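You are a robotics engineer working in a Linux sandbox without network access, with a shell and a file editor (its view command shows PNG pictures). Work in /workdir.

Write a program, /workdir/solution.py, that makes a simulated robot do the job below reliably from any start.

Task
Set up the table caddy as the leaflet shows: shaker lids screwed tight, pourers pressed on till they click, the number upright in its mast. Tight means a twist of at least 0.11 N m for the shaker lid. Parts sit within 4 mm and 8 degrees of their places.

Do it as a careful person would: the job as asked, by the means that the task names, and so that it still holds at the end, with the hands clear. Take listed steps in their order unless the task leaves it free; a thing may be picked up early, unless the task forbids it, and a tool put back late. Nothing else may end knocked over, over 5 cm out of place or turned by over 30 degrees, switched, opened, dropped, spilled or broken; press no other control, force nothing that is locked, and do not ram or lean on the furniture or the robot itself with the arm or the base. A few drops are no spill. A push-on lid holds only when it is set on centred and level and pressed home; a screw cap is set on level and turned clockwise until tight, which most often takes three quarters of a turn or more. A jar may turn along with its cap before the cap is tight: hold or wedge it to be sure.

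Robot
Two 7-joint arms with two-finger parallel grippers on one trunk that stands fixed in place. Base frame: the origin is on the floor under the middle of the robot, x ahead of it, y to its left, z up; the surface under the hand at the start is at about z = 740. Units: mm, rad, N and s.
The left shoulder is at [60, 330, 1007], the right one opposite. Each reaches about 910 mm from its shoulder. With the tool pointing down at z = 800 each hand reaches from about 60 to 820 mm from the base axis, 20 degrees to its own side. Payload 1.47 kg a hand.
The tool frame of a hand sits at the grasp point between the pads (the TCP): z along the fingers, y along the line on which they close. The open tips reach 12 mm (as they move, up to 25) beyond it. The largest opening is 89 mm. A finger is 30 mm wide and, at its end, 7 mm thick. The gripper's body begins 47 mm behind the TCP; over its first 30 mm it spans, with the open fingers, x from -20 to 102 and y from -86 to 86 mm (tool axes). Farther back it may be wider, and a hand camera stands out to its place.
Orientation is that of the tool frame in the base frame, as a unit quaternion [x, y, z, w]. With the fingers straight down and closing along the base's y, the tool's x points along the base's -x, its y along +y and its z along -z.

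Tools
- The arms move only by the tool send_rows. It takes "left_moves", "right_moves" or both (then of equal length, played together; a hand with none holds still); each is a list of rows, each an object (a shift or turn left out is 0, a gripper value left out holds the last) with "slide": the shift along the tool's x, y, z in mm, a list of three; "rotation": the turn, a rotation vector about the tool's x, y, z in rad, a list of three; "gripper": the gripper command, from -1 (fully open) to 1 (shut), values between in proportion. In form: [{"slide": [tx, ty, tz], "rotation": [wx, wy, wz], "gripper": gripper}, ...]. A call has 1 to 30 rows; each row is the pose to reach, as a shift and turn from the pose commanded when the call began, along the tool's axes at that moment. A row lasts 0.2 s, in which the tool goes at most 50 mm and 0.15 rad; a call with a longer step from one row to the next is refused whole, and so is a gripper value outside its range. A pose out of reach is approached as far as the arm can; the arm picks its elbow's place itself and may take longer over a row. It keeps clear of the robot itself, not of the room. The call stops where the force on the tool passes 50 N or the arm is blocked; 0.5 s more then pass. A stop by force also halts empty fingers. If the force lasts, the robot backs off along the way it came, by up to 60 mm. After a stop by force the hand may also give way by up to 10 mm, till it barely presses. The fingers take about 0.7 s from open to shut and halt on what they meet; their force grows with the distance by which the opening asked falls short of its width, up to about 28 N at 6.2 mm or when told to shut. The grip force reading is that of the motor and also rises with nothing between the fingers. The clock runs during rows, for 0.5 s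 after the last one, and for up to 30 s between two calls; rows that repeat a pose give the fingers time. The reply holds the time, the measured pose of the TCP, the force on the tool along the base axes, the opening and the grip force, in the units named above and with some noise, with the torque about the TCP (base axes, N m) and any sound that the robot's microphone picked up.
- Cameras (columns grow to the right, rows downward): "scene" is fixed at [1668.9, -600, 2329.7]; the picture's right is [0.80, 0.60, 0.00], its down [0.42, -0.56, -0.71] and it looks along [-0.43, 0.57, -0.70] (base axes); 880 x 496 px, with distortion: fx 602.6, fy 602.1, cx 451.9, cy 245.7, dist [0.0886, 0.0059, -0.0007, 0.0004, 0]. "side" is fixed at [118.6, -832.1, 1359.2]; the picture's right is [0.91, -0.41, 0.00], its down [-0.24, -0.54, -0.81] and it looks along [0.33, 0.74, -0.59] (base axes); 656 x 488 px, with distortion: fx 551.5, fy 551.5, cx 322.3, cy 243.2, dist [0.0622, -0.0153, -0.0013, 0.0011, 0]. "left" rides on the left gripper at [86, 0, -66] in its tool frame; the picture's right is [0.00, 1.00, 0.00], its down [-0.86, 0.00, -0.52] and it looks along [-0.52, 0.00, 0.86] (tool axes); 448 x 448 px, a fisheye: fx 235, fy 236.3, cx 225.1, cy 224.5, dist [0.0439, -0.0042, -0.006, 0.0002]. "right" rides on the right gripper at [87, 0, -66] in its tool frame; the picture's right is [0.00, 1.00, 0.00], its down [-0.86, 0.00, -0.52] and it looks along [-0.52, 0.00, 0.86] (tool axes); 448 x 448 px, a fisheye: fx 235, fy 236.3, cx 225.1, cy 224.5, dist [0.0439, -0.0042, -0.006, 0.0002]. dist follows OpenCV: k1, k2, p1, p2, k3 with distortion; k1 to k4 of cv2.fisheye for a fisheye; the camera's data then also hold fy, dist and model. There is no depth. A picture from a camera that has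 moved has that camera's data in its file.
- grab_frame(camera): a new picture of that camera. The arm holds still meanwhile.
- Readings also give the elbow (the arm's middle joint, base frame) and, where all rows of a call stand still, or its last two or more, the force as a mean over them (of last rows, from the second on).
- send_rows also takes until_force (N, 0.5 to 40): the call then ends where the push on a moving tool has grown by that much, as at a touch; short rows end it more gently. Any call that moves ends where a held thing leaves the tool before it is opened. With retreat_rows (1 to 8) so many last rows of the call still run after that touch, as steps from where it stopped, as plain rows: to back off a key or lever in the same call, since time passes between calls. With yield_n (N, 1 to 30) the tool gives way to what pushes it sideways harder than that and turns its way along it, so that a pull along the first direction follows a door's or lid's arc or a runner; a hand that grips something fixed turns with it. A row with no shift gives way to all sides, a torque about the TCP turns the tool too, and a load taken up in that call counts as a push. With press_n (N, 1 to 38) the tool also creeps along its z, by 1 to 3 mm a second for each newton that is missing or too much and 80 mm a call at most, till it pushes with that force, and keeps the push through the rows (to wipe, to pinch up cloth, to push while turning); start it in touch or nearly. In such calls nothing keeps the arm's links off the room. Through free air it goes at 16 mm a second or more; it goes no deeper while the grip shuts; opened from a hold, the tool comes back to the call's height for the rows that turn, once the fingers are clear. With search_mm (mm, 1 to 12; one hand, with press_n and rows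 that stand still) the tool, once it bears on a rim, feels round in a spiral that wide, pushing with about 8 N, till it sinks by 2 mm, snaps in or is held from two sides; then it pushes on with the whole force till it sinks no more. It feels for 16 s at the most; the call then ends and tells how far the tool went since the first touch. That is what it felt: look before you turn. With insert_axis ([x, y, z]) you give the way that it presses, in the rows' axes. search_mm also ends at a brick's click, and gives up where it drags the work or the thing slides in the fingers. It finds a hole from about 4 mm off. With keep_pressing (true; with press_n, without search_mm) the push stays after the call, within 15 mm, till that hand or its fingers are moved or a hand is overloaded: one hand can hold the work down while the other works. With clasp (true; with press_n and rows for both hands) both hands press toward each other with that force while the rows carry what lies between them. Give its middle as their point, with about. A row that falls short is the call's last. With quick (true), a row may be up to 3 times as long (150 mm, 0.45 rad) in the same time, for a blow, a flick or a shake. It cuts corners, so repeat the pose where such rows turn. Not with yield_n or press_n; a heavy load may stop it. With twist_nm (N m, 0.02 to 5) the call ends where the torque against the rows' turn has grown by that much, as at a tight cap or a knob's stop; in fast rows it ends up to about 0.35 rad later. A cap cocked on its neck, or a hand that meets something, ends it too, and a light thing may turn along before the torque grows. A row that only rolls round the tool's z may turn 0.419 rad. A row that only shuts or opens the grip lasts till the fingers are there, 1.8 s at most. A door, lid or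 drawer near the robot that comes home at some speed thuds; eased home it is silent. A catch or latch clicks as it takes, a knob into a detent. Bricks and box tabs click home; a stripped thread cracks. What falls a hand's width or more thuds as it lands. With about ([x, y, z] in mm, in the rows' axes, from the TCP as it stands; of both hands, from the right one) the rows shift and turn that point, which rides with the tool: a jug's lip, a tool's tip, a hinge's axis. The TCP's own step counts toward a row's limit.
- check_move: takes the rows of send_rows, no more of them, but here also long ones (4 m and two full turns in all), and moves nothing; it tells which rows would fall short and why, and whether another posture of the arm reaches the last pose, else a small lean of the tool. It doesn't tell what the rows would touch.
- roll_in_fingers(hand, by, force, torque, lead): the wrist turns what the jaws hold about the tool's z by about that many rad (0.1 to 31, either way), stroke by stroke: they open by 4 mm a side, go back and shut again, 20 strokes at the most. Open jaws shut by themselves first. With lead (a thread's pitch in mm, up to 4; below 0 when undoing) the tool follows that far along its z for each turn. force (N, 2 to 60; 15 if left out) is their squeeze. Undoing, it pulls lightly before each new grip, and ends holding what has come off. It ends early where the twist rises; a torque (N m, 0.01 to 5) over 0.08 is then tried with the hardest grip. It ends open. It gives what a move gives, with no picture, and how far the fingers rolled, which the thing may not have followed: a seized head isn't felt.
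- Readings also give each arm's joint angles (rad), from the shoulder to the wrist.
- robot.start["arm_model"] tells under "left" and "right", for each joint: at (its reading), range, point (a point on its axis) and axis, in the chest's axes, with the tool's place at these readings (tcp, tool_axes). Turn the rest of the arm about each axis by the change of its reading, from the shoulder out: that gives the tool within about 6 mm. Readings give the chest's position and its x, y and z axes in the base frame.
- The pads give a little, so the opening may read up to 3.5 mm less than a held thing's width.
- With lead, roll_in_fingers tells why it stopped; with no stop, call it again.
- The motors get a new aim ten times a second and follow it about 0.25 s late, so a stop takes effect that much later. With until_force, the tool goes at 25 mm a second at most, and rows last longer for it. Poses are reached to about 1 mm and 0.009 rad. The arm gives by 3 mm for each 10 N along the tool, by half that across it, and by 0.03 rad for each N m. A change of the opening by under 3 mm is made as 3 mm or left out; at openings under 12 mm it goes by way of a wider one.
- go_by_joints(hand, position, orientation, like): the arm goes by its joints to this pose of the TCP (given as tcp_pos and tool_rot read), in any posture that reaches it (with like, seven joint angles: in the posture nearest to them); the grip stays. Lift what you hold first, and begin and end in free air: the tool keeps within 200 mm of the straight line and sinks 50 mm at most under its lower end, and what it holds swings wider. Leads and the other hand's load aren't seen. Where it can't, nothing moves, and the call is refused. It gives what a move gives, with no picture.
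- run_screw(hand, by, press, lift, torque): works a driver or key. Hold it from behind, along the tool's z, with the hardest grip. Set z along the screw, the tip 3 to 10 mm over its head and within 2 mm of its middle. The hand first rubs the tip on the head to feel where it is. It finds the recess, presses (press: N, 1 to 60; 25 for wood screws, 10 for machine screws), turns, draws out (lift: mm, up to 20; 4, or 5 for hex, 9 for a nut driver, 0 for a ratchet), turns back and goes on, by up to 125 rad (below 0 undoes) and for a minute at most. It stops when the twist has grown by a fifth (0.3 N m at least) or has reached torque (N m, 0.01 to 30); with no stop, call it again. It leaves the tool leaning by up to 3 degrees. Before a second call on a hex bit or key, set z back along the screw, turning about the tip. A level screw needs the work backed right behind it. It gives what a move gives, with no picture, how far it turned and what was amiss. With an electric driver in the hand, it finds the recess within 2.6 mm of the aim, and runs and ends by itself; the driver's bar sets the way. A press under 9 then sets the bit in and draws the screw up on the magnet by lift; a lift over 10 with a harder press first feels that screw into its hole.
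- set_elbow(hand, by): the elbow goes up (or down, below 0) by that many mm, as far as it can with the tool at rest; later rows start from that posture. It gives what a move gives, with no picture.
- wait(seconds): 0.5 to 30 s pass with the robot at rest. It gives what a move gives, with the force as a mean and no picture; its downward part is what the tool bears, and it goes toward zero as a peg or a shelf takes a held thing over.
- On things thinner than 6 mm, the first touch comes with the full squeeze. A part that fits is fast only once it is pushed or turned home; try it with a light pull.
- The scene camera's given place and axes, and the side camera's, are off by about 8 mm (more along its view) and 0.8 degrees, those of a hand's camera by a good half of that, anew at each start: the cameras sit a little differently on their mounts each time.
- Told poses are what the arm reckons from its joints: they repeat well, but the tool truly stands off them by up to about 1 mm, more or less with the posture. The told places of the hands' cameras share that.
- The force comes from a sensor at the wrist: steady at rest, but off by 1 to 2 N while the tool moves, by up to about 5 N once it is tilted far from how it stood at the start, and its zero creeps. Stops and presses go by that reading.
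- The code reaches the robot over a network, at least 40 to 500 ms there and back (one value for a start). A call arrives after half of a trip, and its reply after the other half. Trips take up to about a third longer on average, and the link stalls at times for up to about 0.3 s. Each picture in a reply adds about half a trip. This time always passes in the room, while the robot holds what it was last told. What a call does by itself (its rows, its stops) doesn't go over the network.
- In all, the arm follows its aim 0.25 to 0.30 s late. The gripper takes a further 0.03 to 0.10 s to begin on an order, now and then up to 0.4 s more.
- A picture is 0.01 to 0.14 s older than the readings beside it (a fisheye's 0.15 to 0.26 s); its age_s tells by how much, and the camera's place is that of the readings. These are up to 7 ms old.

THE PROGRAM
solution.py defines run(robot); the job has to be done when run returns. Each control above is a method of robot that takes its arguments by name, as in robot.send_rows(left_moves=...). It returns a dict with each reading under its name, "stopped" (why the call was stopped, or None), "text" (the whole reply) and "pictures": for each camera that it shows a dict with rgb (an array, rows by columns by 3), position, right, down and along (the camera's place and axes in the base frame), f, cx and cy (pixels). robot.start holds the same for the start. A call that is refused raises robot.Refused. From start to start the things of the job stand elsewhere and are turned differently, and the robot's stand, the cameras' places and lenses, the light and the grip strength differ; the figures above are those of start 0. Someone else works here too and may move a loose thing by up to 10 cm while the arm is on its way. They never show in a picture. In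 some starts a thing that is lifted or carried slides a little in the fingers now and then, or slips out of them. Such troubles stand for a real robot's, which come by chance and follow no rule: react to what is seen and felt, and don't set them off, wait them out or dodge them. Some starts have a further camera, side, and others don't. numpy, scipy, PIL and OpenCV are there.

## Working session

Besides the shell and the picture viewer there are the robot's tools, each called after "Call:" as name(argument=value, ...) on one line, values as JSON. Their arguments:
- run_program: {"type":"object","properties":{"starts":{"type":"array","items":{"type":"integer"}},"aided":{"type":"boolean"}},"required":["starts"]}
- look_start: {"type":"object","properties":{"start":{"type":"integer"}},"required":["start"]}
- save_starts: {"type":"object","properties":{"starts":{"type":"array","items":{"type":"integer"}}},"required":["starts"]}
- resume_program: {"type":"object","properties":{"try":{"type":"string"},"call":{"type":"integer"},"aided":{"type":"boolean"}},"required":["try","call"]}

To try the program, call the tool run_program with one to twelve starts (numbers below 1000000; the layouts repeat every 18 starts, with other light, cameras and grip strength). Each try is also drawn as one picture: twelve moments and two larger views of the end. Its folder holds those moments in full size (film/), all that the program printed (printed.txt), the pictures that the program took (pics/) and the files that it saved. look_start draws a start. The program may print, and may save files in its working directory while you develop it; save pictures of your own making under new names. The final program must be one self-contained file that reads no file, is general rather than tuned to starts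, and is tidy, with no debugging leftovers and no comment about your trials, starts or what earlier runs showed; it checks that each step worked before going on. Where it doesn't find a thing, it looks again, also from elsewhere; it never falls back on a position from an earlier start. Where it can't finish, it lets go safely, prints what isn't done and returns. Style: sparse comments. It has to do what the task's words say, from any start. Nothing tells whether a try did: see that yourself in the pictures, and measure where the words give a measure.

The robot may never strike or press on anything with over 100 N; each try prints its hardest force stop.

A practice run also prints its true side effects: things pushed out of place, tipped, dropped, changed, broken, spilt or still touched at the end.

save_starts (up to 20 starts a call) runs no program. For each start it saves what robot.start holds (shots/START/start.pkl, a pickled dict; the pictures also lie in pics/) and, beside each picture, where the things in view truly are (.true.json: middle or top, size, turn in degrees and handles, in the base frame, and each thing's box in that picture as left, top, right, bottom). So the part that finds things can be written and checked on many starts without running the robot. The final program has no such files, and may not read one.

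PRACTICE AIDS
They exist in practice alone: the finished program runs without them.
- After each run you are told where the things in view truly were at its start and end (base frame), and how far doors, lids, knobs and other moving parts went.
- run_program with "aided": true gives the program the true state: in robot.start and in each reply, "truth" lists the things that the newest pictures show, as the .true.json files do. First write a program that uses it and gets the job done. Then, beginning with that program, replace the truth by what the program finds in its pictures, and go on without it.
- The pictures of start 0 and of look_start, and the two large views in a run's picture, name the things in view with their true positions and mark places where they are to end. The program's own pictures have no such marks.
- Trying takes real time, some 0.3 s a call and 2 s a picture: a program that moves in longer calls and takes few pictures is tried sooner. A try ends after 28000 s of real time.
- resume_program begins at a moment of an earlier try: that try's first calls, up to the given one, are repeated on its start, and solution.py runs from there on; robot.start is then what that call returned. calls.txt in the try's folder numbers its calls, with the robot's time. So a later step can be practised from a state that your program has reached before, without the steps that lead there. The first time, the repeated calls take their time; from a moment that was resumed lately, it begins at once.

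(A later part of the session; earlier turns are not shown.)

```bash
cd /workdir && cat src/50_scene.py src/60_plan.py
```

```text
# ---------------------------------------------------------------- what stands where

COUNTER = ((190, -700), (980, 480))
PARTS = {'shaker': SHAKERS, 'cruet': CRUETS, 'mast': ['mast'], 'card': ['card'], 'lid': ['lid'] * 3, 'pourer': ['pourer'] * 2}
SURE = {'caddy': 0.5, 'holder': 0.33, 'shaker': 0.36, 'cruet': 0.36, 'lid': 0.4, 'pourer': 0.42, 'mast': 0.36, 'card': 0.36}
PLAIN, LIKELY, SEATED = 0.48, 0.33, 0.3


class Scene:
    def __init__(self):
        self.things = []
        self.counter = None

    def get(self, name):
        return next((thing for thing in self.things if thing.name == name), None)

    def loose(self, kind):
        return [thing for thing in self.things if thing.kind == kind and thing.base is None]

    def on(self, base):
        return [thing for thing in self.things if thing.base is base]

    def but(self, *these):
        return [thing for thing in self.things if thing not in these]

    def shift(self, thing, position, frame):
        """Moves a thing along with all that rests in it."""
        turn = frame @ thing.frame.T
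        for other in self.on(thing):
            self.shift(other, position + turn @ (other.position - thing.position), turn @ other.frame)
        thing.position, thing.frame = position, frame

    def taken(self, *but):
        def test(points):
            low = points * [1, 1, 0] + (TABLE + 10) * UP
            return np.min([thing.distance(low) for thing in self.but(*but)], 0) < 8
        return test

    def hidden(self, thing):
        """A test for the points of a thing that others cover in a picture."""
        def test(points, view):
            rays = points[:, None] + unit(view.eye - points)[:, None] * np.arange(8, 190, 4.0)[:, None]
            covered = np.zeros(len(points), bool)
            for other in self.but(thing):
                if other.distance(rays[::6, ::4]).min() < 30:
                    covered |= (other.distance(rays) < 1.5).any(1)
            return covered
        return test

    def track(self, thing, views, span, yaw=0.0, start=None):
        """Fits a thing near where it is taken to be; span gives the shifts and turns allowed, in level axes with this yaw."""
        ways, basis, start = np.flatnonzero(span), spin(yaw), start or thing
        pivot = start.position + start.frame[:, 2] * GRIP_HEIGHT.get(thing.kind, 0)

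        def pose(values):
            six = np.zeros(6)
            six[ways] = values
            turn = Rotation.from_rotvec(basis @ six[3:]).as_matrix()
            return pivot + basis @ six[:3] + turn @ (start.position - pivot), turn @ start.frame

        span = (np.array(span) * [1, 1, 1, DEG, DEG, DEG])[ways]
        if thing.kind == 'lid' and not thing.pitch and ways[-1] == 5:
            return fit_lid(views, pose, np.zeros(len(ways) - 1), span[:-1], self.hidden(thing))
        return fit(views, shape_of(thing.kind, thing.pitch), pose, np.zeros(len(ways)), span, self.hidden(thing))

    def measure(self, thing, views, reach=12, lenient=False):
        """Updates a thing's place; along a slot, the slot tells it better than a picture."""
        turn = 12 if thing.lying else 0 if thing.pitch or thing.kind in (*JARS, 'pourer') else 6 if thing.kind in PARTS else 4
        along = not (thing.kind in FLAT and thing.base)
        rough = self.track(thing, views, (reach * along, reach, 0, 0, 0, turn), thing.yaw)
        # Leaving the height free takes up what is left of the camera's error.
        found = self.track(thing, views, (2.5 * along, 2.5, 2.5, 0, 0, turn / 6), thing.yaw, rough)
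        lenient = lenient or np.linalg.norm((found.position - thing.position)[:2]) < 2.5
        if found.score < SURE[thing.kind] * (0.75 if lenient else 1) or found.seen < 0.08:
            raise Lost(thing)
        self.shift(thing, np.r_[found.position[:2], thing.position[2]], found.frame)

    def still_there(self, thing, view):
        try:
            self.measure(thing, [view])
        except Lost:
            return False
        return True

    def measure_held(self, hand, view):
        """Finds how the held thing has slid in the fingers; a long slide or a tilt has to fit clearly better."""
        thing, yaw, fits = hand.held, hand.pose[3], []
        from_above = abs(unit(thing.position - view.eye)[2]) > 0.4
        in_depth = from_above and thing.kind not in FLAT
        for drop, tip in product((0, 14, 26), (0, 8)):
            start = replace(thing, position=thing.position - drop * UP)
            rough = self.track(thing, [view], (6 * in_depth, 0, 8, 0, tip, 0), yaw, start)
            found = self.track(thing, [view], (1.5 * in_depth, 2 * from_above, 1.5, 0, tip / 4, 0), yaw, rough)
            fits.append(replace(found, score=found.score - 0.1 * bool(tip) - 0.04 * bool(drop)))
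        found = max(fits, key=score_of)
        if found.score < SURE[thing.kind] - 0.06:
            raise Trouble(f'the {thing.name} is not seen well in the hand')
        thing.position, thing.frame = found.position, found.frame
        hand.hold = (thing.position - hand.tcp) @ hand.tool, hand.tool.T @ thing.frame

    def put(self, name, found):
        if not self.get(name):
            self.things.append(Thing(name, name, found.position, found.frame))
        self.shift(self.get(name), found.position, found.frame)

    def shown(self, thing, views):
        """How well the pictures show a thing in its seat."""
        near = nearest_views(views, thing.point(z=GRIP_HEIGHT[thing.kind]), 4)
        turn = 0 if thing.kind in (*JARS, 'pourer') else 4
        return self.track(thing, near, (4, 4, 4 * (thing.kind == 'lid'), 0, 0, turn)).score

    def in_seats(self, name, kind, views):
        """A part as it would sit in each of its empty seats, with how well that fits; an empty well looks a bit like a jar."""
        for base, foot in SEATS[name].items():
            base = self.get(base)
            if base and name not in [thing.name for thing in self.on(base)] and base.base is not self.get('holder'):
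                thing = Thing(name, kind, base.point(*foot), base.frame, base)
                yield self.shown(thing, views) - 0.1 * (kind in JARS), thing

    def lacking(self):
        names = [name for names in PARTS.values() for name in names]
        for thing in self.things:
            if thing.kind in PARTS:
                names.remove(thing.name)
        return names

    def accept(self, options, least):
        """Adds the best of these scored things, as far as they are lacking and their place is free."""
        for score, thing in sorted(options, key=lambda option: -option[0]):
            if score > least and thing.name in self.lacking() and thing not in self.things:
                if thing.base or not self.taken()(thing.point(z=GRIP_HEIGHT[thing.kind])):
                    self.things.append(thing)

    def take_stock(self, views, caddy):
        """Finds all things anew: first those that are plain to see, then the doubtful and, on a later look, the fallen."""
        later = bool(self.things)
        self.things = [thing for thing in self.things if thing.base or thing.kind not in PARTS]
        self.put('caddy', caddy)
        self.put('leaflet', find_leaflet(views, ((480, -400), (1000, 450))))
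        self.put('holder', find_holder(views, COUNTER, self.taken(self.get('holder')), self.get('holder')))
        for thing in sorted(self.things, key=lambda thing: -thing.position[2]):
            if thing.base and not thing.base.closed and not self.on(thing) and self.shown(thing, views) < SEATED:
                self.things.remove(thing)

        def search(finder, kind):
            return [(found.score, Thing(name, kind, found.position, found.frame))
                    for name, found in finder(views, COUNTER, kind, self.taken())]

        options = {kind: [] for kind in PARTS}
        for least, (kind, names) in product((PLAIN, LIKELY), PARTS.items()):
            wanted = set(names) & set(self.lacking())
            if wanted and least == PLAIN:
                options[kind] += [] if kind in FLAT else search(find_loose, kind)
                options[kind] += [option for name in wanted for option in self.in_seats(name, kind, views)]
            elif wanted and later and kind != 'pourer':
                options[kind] += search(find_fallen, kind)
            self.accept(options[kind], least)

    def free_spots(self, thing, near):
        """Places between the things as they first stood, and so on the counter: roomy ones, spread out, near a point."""
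        spots = np.array([(x, y, TABLE) for x in range(250, 800, 35) for y in range(-500, 300, 35)
                          if cv2.pointPolygonTest(self.counter, (x, y), True) > 10], float)
        room = np.min([other.distance(spots + 12 * UP) for other in self.but(thing)], 0)
        chosen = []
        for index in np.argsort(np.linalg.norm(spots - near, axis=1) / 8 - np.minimum(room, 100)):
            if room[index] > 42 and len(chosen) < 12 and all(np.linalg.norm(spots[index] - spot) > 60 for spot in chosen):
                chosen.append(spots[index])
        return chosen


# ---------------------------------------------------------------- choosing hand and grasp

YAWS = np.arange(-180, 180, 10) * DEG
LEANS = np.array([0, 8, 16, 24, 32, -8, -16]) * DEG
HOVER = {'shaker': 55, 'cruet': 70, 'lid': 45, 'pourer': 50, 'mast': 45, 'card': 45}


@dataclass
class Goal:
    """Where a thing is to go: the place of its foot in a base's axes (or on the counter), and how it may be turned."""
    foot: np.ndarray
    base: object = None
    turns: tuple = ()
    pitch: int = 0
    rise: float = 15.0
    back: float = 0.0
    sweep: int = 0

    @property
    def place(self):
        return self.base.point(*self.foot) if self.base else self.foot

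    def yaws(self, hold):
        """The hand's yaws that give the thing one of its turns."""
        if not self.turns:
            return YAWS
        way = axes(0.0, self.lean(hold)) @ hold[1][:, 2 if self.pitch else 0]
        return np.array(self.turns) + (self.base.yaw if self.base else 0) - np.arctan2(way[1], way[0])

    def lean(self, hold):
        upright = np.arctan2(hold[1][0, 2], -hold[1][2, 2])
        return wrap(upright + PI / 2, PI) if self.pitch else upright

    def pose(self, hold, yaw):
        yaw, lean = np.broadcast_arrays(yaw, self.lean(hold))
        return np.concatenate([self.place - axes(yaw, lean) @ hold[0], yaw[..., None], lean[..., None]], -1)

    def lookout(self, pose):
        """From where the hand sees both its load and the goal."""
        return np.concatenate([pose[..., :3] + (self.rise + self.back / 2) * UP - self.back * heading(pose[..., 3]), pose[..., 3:]], -1)


def grasp(thing, yaw, lean):
    """The tool's pose for gripping a thing; for low things the fingers' lower corners just clear the counter."""
    point = thing.point(z=GRIP_HEIGHT[thing.kind])
    across, along = 0.0, {'shaker': 4, 'cruet': 4, 'mast': 9, 'card': 13}.get(thing.kind)
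    if along is None or thing.pitch:
        pitch, slant = thing.pitch, lean
        if thing.kind == 'lid' and thing.lying:
            pitch, slant = 0, lean - np.copysign(PI / 2, lean)
        height = RESTS[thing.kind][pitch] + GRIP_HEIGHT[thing.kind] * np.cos(pitch * DEG)
        across = -7 * np.clip(slant / (25 * DEG), -1, 1)
        room = height - min(1.5, height / 3) - (15 - abs(across)) * abs(np.sin(slant))
        along = max(fingertip(thing.width) - room / np.cos(slant), 4)
    yaw, lean = np.broadcast_arrays(yaw, lean)
    return np.concatenate([point - axes(yaw, lean) @ [across, 0, along], yaw[..., None], lean[..., None]], -1)


def pressing(pourer, yaw, lean):
    """The tool's pose with the lowest edge of the fingertips across the top of a pourer's cap."""
    yaw, lean, edge = *np.broadcast_arrays(yaw, lean), [-15 * np.sign(lean), 0, fingertip(13)]
    return np.concatenate([pourer.point(z=19.7) - axes(yaw, lean) @ edge, yaw[..., None], lean[..., None]], -1)


def hold_of(thing, pose):
    tool = tool_of(pose)
    return (thing.position - pose[:3]) @ tool, tool.T @ thing.frame


def crowding(gaps):
    things, counter = gaps[..., :-1], gaps[..., -1]
    return np.where((things.min(-1) > 2.5) & (counter > 0), 8 * np.exp(-np.maximum(things, 0) / 6).sum(-1), np.inf)


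def pick_costs(hand, poses, opening, hover, things):
    levels = poses[:, None] + np.outer([0, 25, hover + 25], [0, 0, 1, 0, 0])
    return hand.strain(levels).max(1) + crowding(hand.gaps(levels, things, opening)).max(1)


def set_costs(hand, width, hold, goal, things):
    """Cost of each of the goal's yaws; with a sweep, of turning on clockwise from it by so many steps."""
    poses = goal.pose(hold, goal.yaws(hold))
    levels = np.stack([poses, raised(poses, 25), raised(poses, goal.rise + 25), goal.lookout(poses)], 1)
    others = [thing for thing in things if thing is not goal.base or thing.kind in ('caddy', 'holder')]
    costs = hand.strain(levels).max(1) + crowding(hand.gaps(levels, others, width + 13)).max(1)
    if goal.sweep:
        rolls = hand.posture(poses)[2]
        costs = np.where(np.abs(rolls - np.roll(rolls, goal.sweep)) < PI, np.max([np.roll(costs, k) for k in range(goal.sweep + 1)], 0), np.inf)
    return costs


def grasp_ways(thing, goal):
    """Leans and yaws at which a thing may be gripped.  A quarter turn is made by leaning one way, then the other;
    of the things that lie, only a pourer goes straight to its seat."""
    turn = thing.pitch - goal.pitch
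    if turn > 90 or turn and goal.base and thing.kind != 'pourer':
        return []
    on_end = not thing.lying and thing.kind not in FLAT
    if turn == 90:
        ways = [(lean * DEG, PI * (lean > 0)) for lean in (48, 55, 62, -28, -35)]
    else:
        ways = product(LEANS, [0]) if on_end else product(np.r_[LEANS, -24 * DEG], (0, PI))
    return [(lean, YAWS if on_end else np.array([thing.yaw + side])) for lean, side in ways]


@dataclass
class Move:
    cost: float
    thing: Thing
    hand: Hand
    yaw: float
    lean: float
    set_yaw: float


def moves(hands, thing, goal, things):
    """All ways of taking a thing to a goal with one grasp, the best first."""
    found = []
    for hand in hands:
        for lean, yaws in grasp_ways(thing, goal):
            poses = grasp(thing, yaws, lean)
            picks = pick_costs(hand, poses, thing.jaws, HOVER[thing.kind], things)
            picks += abs(lean) * (1 if thing.pitch or thing.kind == 'pourer' else 3) + 2 * (lean < -25 * DEG)
            if np.isfinite(picks).any():
                hold = hold_of(thing, poses[0])
                ends = goal.yaws(hold)
                costs = picks[:, None] + set_costs(hand, thing.width, hold, goal, things)
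                costs += 0.2 * np.abs(wrap(yaws[:, None] - ends))
                for pick in np.argsort(costs.min(1))[:9:4]:
                    found.append(Move(costs[pick].min(), thing, hand, yaws[pick], lean, ends[costs[pick].argmin()]))
    return sorted((move for move in found if np.isfinite(move.cost)), key=lambda move: move.cost)
```

```bash
cd /workdir && cat src/70_moves.py src/80_job.py
```

```text
# ---------------------------------------------------------------- looking, fetching and bringing

class Worker:
    def __init__(self, robot):
        self.hands = [Hand(robot, 'left'), Hand(robot, 'right')]
        self.scene = Scene()

    def obstacles(self, hand, *but):
        other = self.hands[hand is self.hands[0]]
        return self.scene.but(hand.held, *but) + [Thing('hand', 'hand', other.tcp, np.eye(3))]

    def go(self, hand, pose):
        hand.travel(np.array(pose, float), self.obstacles(hand))

    def park(self, hand):
        rest = np.array([310, 450 * hand.side, 1050, 50 * DEG * hand.side, 0])
        if np.linalg.norm(hand.tcp - rest[:3]) > 30:
            self.go(hand, rest)

    def use(self, hand):
        self.park(self.hands[hand is self.hands[0]])

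    def survey(self, attempt):
        """Looks over the counter with both hands, calibrates their cameras on the caddy and finds all things."""
        scout, before = self.hands[0], self.scene.get('caddy')
        self.use(scout)
        self.go(scout, (520, 0, 1060, 0, 10 * DEG))
        scout.grip(OPEN)
        caddy = find_caddy([scout.look()], COUNTER, before)
        x, y = np.clip(caddy[:2], (430, -100), (640, 100))
        views, vary = [], (attempt + 1) % 3 - 1
        for hand in self.hands:
            self.use(hand)
            hand.grip(OPEN)
            side, out, seen = hand.side, 40 - 40 * hand.side, []
            for ahead, aside, z, yaw, lean in (
                    (-70, y * side, 985, 0, 10), (-40, 60, 1030, -30, 15), (-40, 130 + out, 1000, -100, 10),
                    (-30, 250 + out, 1030, 0, 20), (-40, 220 + out, 1000, 80, 10), (-80, 280 + out, 1010, 135, 0)):
                yaw = (yaw - 15 * abs(vary)) * side
                self.go(hand, (x + ahead - 30 * abs(vary), (aside + 45 * vary) * side, z, yaw * DEG, lean * DEG))
                seen.append(hand.look())
            if hand.tint is None:
                caddy = hand.calibrate(seen, caddy)
            views += seen
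        caddy = fit(views, caddy_shape, standing(TABLE), find_caddy(views, COUNTER, before), (6, 6, 3 * DEG))
        self.scene.take_stock(views, caddy)
        if self.scene.lacking():
            raise Trouble('not found: ' + ', '.join(self.scene.lacking()))
        if self.scene.counter is None:
            places = [thing.position[:2] for thing in self.scene.things if thing.kind != 'leaflet']
            self.scene.counter = cv2.convexHull(np.float32(places))

    def follow_caddy(self, hand):
        """Finds the caddy again after it was moved, without putting the load down."""
        caddy, views = self.scene.get('caddy'), []
        hand.line_to(raised(hand.pose, 100), 20)
        for aside in -50, 50:
            self.go(hand, (min(caddy.position[0] - 50, 520), caddy.position[1] + aside, 1000, 0, 10 * DEG))
            views.append(hand.look())
        found = fit(views, caddy_shape, standing(TABLE), find_caddy(views, COUNTER, caddy), (6, 6, 3 * DEG))
        if found.score < SURE['caddy']:
            raise Lost(caddy)
        self.scene.put('caddy', found)

    def works(self, move, goal):
        """Whether the arm has a way for the whole of a move."""
        hand, thing = move.hand, move.thing
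        pick = grasp(thing, move.yaw, move.lean)
        hover, hold = raised(pick, HOVER[thing.kind]), hold_of(thing, pick)
        end = goal.pose(hold, move.set_yaw)
        there = hand.routes(hand.pose, hover, self.obstacles(hand), thing.jaws, None, 22, hand.roll)
        on = hand.routes(hover, goal.lookout(end), self.obstacles(hand, thing), thing.width, load_balls(thing.kind, hold), 14)
        return bool(there and on) and hand.can_follow(sparse(there[0]) + [pick] + sparse(on[0]) + [end])

    def choose(self, things, goal, limit=np.inf):
        found = [move for thing in things for move in moves(self.hands, thing, goal, self.scene.but(thing)) if move.cost < limit]
        for move in sorted(found, key=lambda move: move.cost)[:12]:
            self.use(move.hand)
            if self.works(move, goal):
                return move
        return None

    def stopovers(self, thing, goal):
        """Places on the counter from which a thing can be taken to its goal, as goals, the best first."""
        pitch = 90 if thing.pitch and (thing.kind == 'pourer' or not goal.base) else 0
        yaws = np.arange(0, 360, 40) * DEG if pitch or thing.kind in FLAT else [0.0]
        others, options = self.scene.but(thing), []
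        for spot, yaw in product(self.scene.free_spots(thing, goal.place), yaws):
            there = Thing(thing.name, thing.kind, *resting(thing.kind, pitch)(np.r_[spot[:2], yaw]))
            onward = moves(self.hands, there, goal, others)
            if onward and min(other.distance(there.position) for other in others) > 30:
                stop = Goal(there.position, turns=(yaw,) * (len(yaws) > 1), pitch=pitch)
                options.append((onward[0].cost + np.linalg.norm((spot - thing.position)[:2]) / 200, stop))
        return [stop for _, stop in sorted(options, key=lambda option: option[0])]

    def restage(self, thing, goal):
        """Lays a thing where it can be taken to the goal or, failing that, to such a place; returns whether it did."""
        stops = self.stopovers(thing, goal)[:16] if thing.pitch or thing.kind not in FLAT else []
        for stop in stops:
            move = self.choose([thing], stop, 9)
            if move:
                self.take(move)
                self.put_down(move.hand, stop, move.set_yaw)
                return True
        return bool(thing.pitch and stops and not stops[0].pitch) and self.restage(thing, stops[0])

    def fetch(self, things, goal):
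        """Picks up one of these things so that it can go to the goal, laying it elsewhere first if need be."""
        for hand in self.hands:
            if hand.held in things:
                self.scene.measure_held(hand, hand.look())
                return Move(0, hand.held, hand, *hand.pose[3:], hand.pose[3])
        move = self.choose(things, goal, 7)
        for _ in range(3):
            if not move:
                any(self.restage(thing, goal) for thing in sorted(things, key=lambda thing: thing.pitch))
                move = self.choose(things, goal)
        if not move:
            raise Trouble(f'no grasp takes the {things[0].name} to its place')
        self.take(move)
        return move

    def take(self, move):
        self.seize(move)
        move.thing.base = None
        move.hand.move(raised(move.hand.pose, 28), 12)

    def seize(self, move):
        hand, thing, kind = move.hand, move.thing, move.thing.kind
        directed = thing.lying or kind in FLAT
        yaw = move.yaw - directed * thing.yaw

        def pose():
            return grasp(thing, yaw + directed * thing.yaw, move.lean)

        hand.grip(thing.jaws)
        self.go(hand, raised(pose(), HOVER[kind]))
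        view = hand.look()
        if thing.base:
            self.scene.measure(thing.base.base or thing.base, [view])
        self.scene.measure(thing, [view], 4 if thing.base else 12)
        hand.move(raised(pose(), HOVER[kind] - 12))
        try:
            if hand.line_to(pose(), 5, until_force=8) and hand.tcp[2] > pose()[2] + 2.5:
                raise Lost(thing)
            self.scene.measure(thing, [hand.look()], 5, lenient=True)
            hand.call([{'gripper': 1}])
            if not -3.8 < hand.opening - thing.width < 2 or hand.opening < 1:
                raise Lost(thing)
        except Lost:
            hand.grip(thing.jaws)
            hand.move(raised(hand.pose, HOVER[kind]))
            raise
        position, frame = hold_of(thing, hand.pose)
        grip = position + GRIP_HEIGHT[kind] * frame[:, 2]
        if directed:
            axis = frame[:, 2 if thing.lying else 0]
            frame = Rotation.align_vectors([axis * [1, 0, 1]], [axis])[0].as_matrix() @ frame
        hand.held, hand.picked = thing, hand.pose
        hand.hold = grip * [1, 0, 1] - GRIP_HEIGHT[kind] * frame[:, 2], frame

    def bring(self, hand, goal, yaw):
        """Carries the held thing to just above its seat; returns the tool's pose at the seat."""
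        caddy = self.scene.get('caddy')
        for _ in range(5):
            yaws = goal.yaws(hand.hold)
            costs = set_costs(hand, hand.opening, hand.hold, goal, self.obstacles(hand)) + np.abs(wrap(yaws - yaw))
            if not np.isfinite(costs).any():
                raise Trouble(f'the {hand.held.name} cannot be set down as it is held')
            yaw = yaws[costs.argmin()]
            planned = goal.pose(hand.hold, yaw)
            self.go(hand, goal.lookout(planned))
            view = hand.look()
            self.scene.measure_held(hand, view)
            if not self.scene.still_there(caddy, view):
                self.follow_caddy(hand)
                continue
            if goal.base is not caddy:
                self.scene.measure(goal.base, [view], 5)
            yaws = goal.yaws(hand.hold)
            pose = goal.pose(hand.hold, yaws[np.abs(wrap(yaws - yaw)).argmin()])
            if np.linalg.norm(pose[:3] - planned[:3]) < 8:
                hand.move(raised(pose, goal.rise), 15)
                return pose
        raise Trouble(f'the place for the {hand.held.name} does not keep still')

    def let_go(self, hand, base):
        thing, hand.held = hand.held, None
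        thing.base = base
        hand.follow([hand.pose])
        hand.grip(min(hand.opening + 14, OPEN))
        hand.move(raised(hand.pose, HOVER[thing.kind]), 15)
        return thing

    def put_down(self, hand, goal, yaw):
        pose = goal.pose(hand.hold, yaw)
        self.go(hand, raised(pose, 30))
        hand.line_to(raised(pose, -4), 2.5, until_force=3)
        thing = self.let_go(hand, None)
        grip = thing.point(z=GRIP_HEIGHT[thing.kind])
        thing.position, thing.frame = resting(thing.kind, goal.pitch)(np.r_[grip[:2], thing.yaw])

    def put_back(self, hand):
        """Sets the held thing down where it was picked up, by feel."""
        self.use(hand)
        self.go(hand, raised(hand.picked, 50))
        hand.line_to(raised(hand.picked, -3), 3, until_force=3)
        if hand.held.kind in FLAT and hand.tcp[2] > hand.picked[2] + 8:
            hand.search()
        self.let_go(hand, None)


# ---------------------------------------------------------------- the steps of the leaflet

ATTEMPTS = 5
PITCH = 4.0
TIGHT = 0.18
CANT = 11 * DEG
GIVE = np.array([0.25, 0.25, 0.35])


class Job(Worker):
    def sink(self, hand, pose, force, by=3.0, step=2.5):
        """Lowers the held thing till it bears; returns how far above the pose it then is."""
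        hand.line_to(raised(pose, -by), step, until_force=force)
        return hand.tcp[2] - pose[2]

    def goal(self, name, base, **manner):
        return Goal(SEATS[name][base], self.scene.get(base), **manner)

    def feel_in(self, hand, pose):
        """Lowers the held thing into a hole, feeling round for it if it lands on the rim."""
        if self.sink(hand, pose, 4, 4) > 5:
            hand.search()
        return hand.tcp[2] - pose[2] < 5

    def confirm(self, hand, goal):
        """Lets go and checks in a picture that the thing sits in its place."""
        thing = self.let_go(hand, goal.base)
        thing.position, thing.frame = goal.place, goal.base.frame
        view = hand.look()
        self.scene.measure(self.scene.get('caddy'), [view], 6)
        if self.scene.shown(thing, [view]) < SEATED:
            raise Trouble(f'the {thing.name} does not sit in its place')

    def insert(self, things, goal):
        move = self.fetch(things, goal)
        hand, caddy = move.hand, self.scene.get('caddy')
        for _ in range(4):
            pose = self.bring(hand, goal, move.set_yaw)
            if self.feel_in(hand, pose) and self.scene.still_there(caddy, hand.look()):
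                return self.confirm(hand, goal)
            hand.move(raised(pose, goal.rise), 8)
        raise Trouble(f'the {move.thing.name} does not go in')

    def seat_jar(self, name):
        self.insert([self.scene.get(name)], self.goal(name, 'caddy', rise=36))

    def seat_mast(self, name):
        self.insert([self.scene.get(name)], self.goal(name, 'caddy', turns=(0, PI), rise=36))

    def screw_lid(self, name):
        goal = self.goal('lid', name, rise=22, back=40, sweep=6)
        hand = self.grip_again(goal) if self.scene.on(goal.base) else self.set_lid_on(goal)
        self.tighten(hand, goal)
        goal.base.closed = True
        self.confirm(hand, goal)

    def set_lid_on(self, goal):
        move = self.fetch(self.scene.loose('lid'), goal)
        hand = move.hand
        for _ in range(4):
            pose = self.bring(hand, goal, move.set_yaw)
            if 2 < self.sink(hand, pose, 4, 0, 1.5) < 9.5:
                return hand
            hand.move(raised(pose, goal.rise), 8)
        raise Trouble('the lid does not sit on the neck')

    def grip_again(self, goal):
        """Grips a lid that is on its jar but not yet tight."""
        lid = self.scene.on(goal.base)[0]
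        move = self.choose([lid], goal)
        if not move:
            raise Trouble('the lid is out of reach')
        self.seize(replace(move, yaw=move.set_yaw))
        self.scene.measure_held(move.hand, move.hand.look())
        goal.base.position = np.r_[lid.position[:2], goal.base.position[2]]
        return move.hand

    def stroke_range(self, hand, goal):
        """The yaws between which the hand can turn about the lid, clockwise."""
        costs = set_costs(hand, hand.opening, hand.hold, replace(goal, sweep=0, back=0, rise=0), self.obstacles(hand))
        here = int(np.abs(wrap(YAWS - hand.pose[3])).argmin())
        costs, rolls = np.roll(costs, -here), np.roll(hand.posture(goal.pose(hand.hold, YAWS))[2], -here)
        fine = costs <= costs[np.arange(-goal.sweep, 1)].max() + 0.8
        ahead, behind = (int(np.argmin(np.r_[[fine[k * way] and abs(rolls[k * way] - rolls[0]) < 2.6 for k in range(1, 13)], False])) for way in (-1, 1))
        ahead = max(ahead, 4)
        yaw = hand.pose[3]
        return yaw + min(behind, 14 - ahead) * 10 * DEG, yaw - ahead * 10 * DEG

    def tighten(self, hand, goal):
        """Runs the lid down its thread stroke by stroke, then draws it tight."""
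        lid, hold, yaw = hand.held, hand.hold, hand.pose[3]
        first, last = self.stroke_range(hand, goal)
        height, rest, snug = lid.position[2] - goal.place[2], None, False

        def helix(angle):
            return raised(goal.pose(hold, angle), max(height - PITCH * max(yaw - angle, 0) / (2 * PI), 0))

        for _ in range(18):
            hand.call([{'gripper': 1}] + hand.rows([raised(helix(yaw), -1.0 if snug else -2.5)] * 2))
            hand.held = lid
            if snug:
                twist = self.draw_tight(hand, goal, [helix(angle) for angle in np.arange(yaw, last, -3 * DEG)[:12]], rest)
                if twist > TIGHT:
                    if height > 4:
                        raise Trouble('the lid jams before it is down')
                    return
                snug = twist > 0.07
            else:
                stroke = [raised(helix(angle), -2.5) for angle in np.linspace(yaw, last, int((yaw - last) / 0.11) + 2)]
                stopped = hand.call(hand.rows(stroke[1:]), twist_nm=0.1)
                down = height - PITCH * (yaw - last) / (2 * PI) < -0.5
                snug = bool(stopped) or down or rest is not None and self.twist(hand, rest) > 0.07
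            here = hand.near(helix(last + 1))[3]
            height, yaw = height - PITCH * (yaw - here) / (2 * PI), here
            hand.held, lid.base = None, goal.base
            hand.grip(WIDTHS['lid'] + 13)
            if hand.follow([helix(angle) for angle in np.linspace(yaw, first, int((first - yaw) / 0.13) + 2)]):
                raise Trouble('the hand cannot turn back')
            yaw, rest = first, hand.wrench
        raise Trouble('the lid does not get tight')

    def twist(self, hand, rest):
        """The torque against a clockwise turn, about the held thing's own axis."""
        load = hand.wrench - rest
        return (load[3:] + np.cross(hand.tcp - hand.held.position, load[:3]) / 1000) @ hand.held.frame[:, 2]

    def draw_tight(self, hand, goal, poses, rest):
        """Cants the jar till it jams in its well, turns the lid on in small steps and returns the greatest twist."""
        pivot, across = goal.base.point(z=12), self.scene.get('caddy').frame[:, 1]
        others = self.obstacles(hand, goal.base)

        def cost(way):
            ends = np.array([canted(pose, pivot, way, CANT) for pose in (poses[0], poses[-1])])
            return np.minimum(hand.strain(ends), 50).sum() + 8 * np.exp(-hand.gaps(ends, others, WIDTHS['lid']) / 6).sum()

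        way = min(across, -across, key=cost)
        shift, twist = np.zeros(3), 0.0
        for share, pose in [(share, poses[0]) for share in (0.35, 0.65, 0.85, 1)] + [(1, pose) for pose in poses]:
            if hand.follow([shifted(canted(pose, pivot, way, share * CANT), shift)]):
                break
            twist = max(twist, self.twist(hand, rest) if pose is not poses[0] else 0)
            if twist > TIGHT:
                break
            excess = hand.force - rest[:3] - 3.5 * UP + 4.5 * way
            shift = np.clip(shift + np.clip(GIVE * excess, -1.5, 1.5), [-8, -8, -3], [8, 8, 4])
        pose = pose + [0, 0, 0, 2 * DEG, 0]
        hand.follow([shifted(canted(pose, pivot, way, part * share * CANT), part * shift) for part in np.linspace(1, 0, 6)])
        return twist

    def press_pourer(self, name):
        jar = self.scene.get(name)
        for hand in self.hands:
            hand.clicks = 0
        try:
            if not self.scene.on(jar):
                self.insert(self.scene.loose('pourer'), self.goal('pourer', name, rise=30))
            if not any(hand.clicks for hand in self.hands):
                self.press_home(self.scene.on(jar)[0])
        finally:
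            jar.closed = any(hand.clicks for hand in self.hands)

    def press_home(self, pourer):
        """Presses on the cap with the fingertips on both sides of the spout, harder step by step, till it clicks."""
        options = []
        for hand, lean in product(self.hands, np.r_[LEANS, -32 * DEG, -42 * DEG]):
            poses = pressing(pourer, YAWS, lean)
            costs = pick_costs(hand, poses, 28, 45, self.scene.but(pourer, pourer.base))
            costs += 3 * abs(lean) + np.abs(wrap(YAWS - hand.pose[3])) / 5
            options.append((costs.min() + np.linalg.norm(hand.tcp - pourer.position) / 500, hand, YAWS[costs.argmin()], lean))
        _, hand, yaw, lean = min(options, key=lambda option: option[0])
        self.use(hand)
        hand.grip(pourer.jaws)
        self.go(hand, raised(pressing(pourer, yaw, lean), 45))
        view = hand.look()
        self.scene.measure(self.scene.get('caddy'), [view])
        self.scene.measure(pourer, [view], 5)
        hand.grip(13)
        pose, rest = pressing(pourer, yaw, lean), hand.force
        if abs(self.sink(hand, pose, 4, 4, 2) - 1) < 4.5:
            pose = start = hand.pose
            for _ in range(18):
                load = hand.force - rest
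                pose = shifted(pose, np.clip(GIVE * (load - 48 * UP), -2.5, 2.5))
                if hand.clicks or load[2] > 41 or hand.tcp[2] < start[2] - 6 or hand.follow([pose]):
                    break
        hand.line_to(raised(hand.pose, 8), 8)
        hand.move(raised(hand.pose, 40), 12)
        if not hand.clicks:
            raise Trouble('the pourer does not click')

    def slot_card(self, name):
        goal = self.goal(name, 'mast', turns=(0, PI), rise=32)
        move = self.fetch([self.scene.get(name)], goal)
        hand = move.hand
        for overshoot in 2.5, 5, 0.5, 7:
            pose = self.bring(hand, goal, move.set_yaw)
            if self.enter_slot(hand, goal, pose, overshoot) and self.sink(hand, pose, 3, 4, 1.0) < 5:
                return self.confirm(hand, goal)
            hand.move(raised(hand.pose, 22), 8)
        raise Trouble('the card does not go into the slot')

    def enter_slot(self, hand, goal, pose, overshoot):
        """Dips one corner of the card into the slot, takes up the mast's play with it and swings the card upright."""
        way = min(1, -1, key=lambda way: hand.strain(pose + [0, 0, 20, 0, way * 14 * DEG]))
        along, across = heading(pose[3]) * way, heading(pose[3] + PI / 2)
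        corner = (goal.place - 30 * along - pose[:3]) @ tool_of(pose)

        def tipped(tilt, inset, depth):
            lean = pose[4] + way * tilt * DEG
            place = goal.place + (inset - 30) * along + aside * across + (13 - depth) * UP
            return np.r_[place - axes(pose[3], lean) @ corner, pose[3], lean]

        for aside in 0, 0.9, -0.9, 1.8, -1.8:
            hand.move(tipped(14, 9, -14), 10)
            hand.move(tipped(14, 9, -6), 3)
            aside += (tipped(14, 9, -6)[:3] - hand.tcp) @ across
            if self.sink(hand, tipped(14, 9, 6), 2, 0, 0.8) < 2.5:
                hand.follow(between(tipped(14, 9, 6), tipped(11, -overshoot, 6), 1.5)
                            + between(tipped(11, -overshoot, 6), tipped(0, -overshoot, 6), 0.7), until_force=5)
                return abs(hand.pose[4] - pose[4]) < 1.5 * DEG
        return False

    def steps(self):
        """The steps still to do, in their order."""
        seated = {thing.name for thing in self.scene.things if thing.base and thing.base.kind != 'holder'}
        closed = {thing.name for thing in self.scene.things if thing.closed}
        groups = (('{} shaker in its well', self.seat_jar, SHAKERS, seated), ('lid tight on the {}', self.screw_lid, SHAKERS, closed),
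                  ('{} cruet in its well', self.seat_jar, CRUETS, seated), ('pourer clicked onto the {}', self.press_pourer, CRUETS, closed),
                  ('{} in its socket', self.seat_mast, ['mast'], seated), ('number {} in the mast', self.slot_card, ['card'], seated))
        return [(title.format(name), step, name) for title, step, names, done in groups for name in names if name not in done]

    def inspect(self):
        """Checks from three sides that all parts sit in the caddy."""
        caddy = self.scene.get('caddy')
        hand = min(self.hands, key=lambda hand: np.linalg.norm(hand.tcp - caddy.position))
        self.use(hand)
        self.go(hand, (min(caddy.position[0] - 60, 540), caddy.position[1], 1020, 0, 10 * DEG))
        hand.grip(OPEN)
        views = []
        for aside, yaw in (-90, 40), (0, 0), (90, -40):
            self.go(hand, (min(caddy.position[0] - 60, 540), caddy.position[1] + aside, 1020, yaw * DEG, 10 * DEG))
            views.append(hand.look())
        self.scene.measure(caddy, views)
        for thing in self.scene.things:
            if thing.base and not self.scene.on(thing) and self.scene.shown(thing, views) < SEATED:
                thing.base.closed = False
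                raise Lost(thing)

    def clear(self, keep=()):
        """Lifts both hands clear, after putting back what they hold unless it is of a kind to keep."""
        for hand in self.hands:
            if hand.held and hand.held.base:
                self.let_go(hand, hand.held.base)
            if hand.tcp[2] < 950:
                hand.line_to(raised(hand.pose, 45), 15)
            if hand.held and hand.held.kind not in keep:
                self.put_back(hand)

    def attempt(self, action, *arguments):
        try:
            action(*arguments)
        except (Trouble, self.hands[0].robot.Refused) as trouble:
            print('Trouble:', trouble)
            return False
        return True

    def set_up(self, attempt):
        self.clear(keep=FLAT)
        if not any(hand.held for hand in self.hands):
            self.survey(attempt)
        for _, step, name in self.steps():
            step(name)
        self.inspect()

    def work(self):
        """Tries till all is done, or till the same step has failed too often."""
        failures, left = 0, np.inf
        while failures < ATTEMPTS and not self.attempt(self.set_up, failures):
            failures = failures + 1 if len(self.steps()) >= left else 1
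            left = min(left, len(self.steps()))
        self.attempt(self.clear)
        for hand in self.hands:
            if hand.held:
                self.attempt(self.lay_down, hand)
            self.attempt(self.park, hand)
        if failures == ATTEMPTS:
            print('Not done:', '; '.join([title for title, _, _ in self.steps()] + ['final check']))

    def lay_down(self, hand):
        """Lowers the held thing right where it is till it bears, and lets go."""
        hand.line_to(raised(hand.pose, TABLE - hand.tcp[2]), 5, until_force=3)
        self.let_go(hand, None)


def run(robot):
    Job(robot).work()
```

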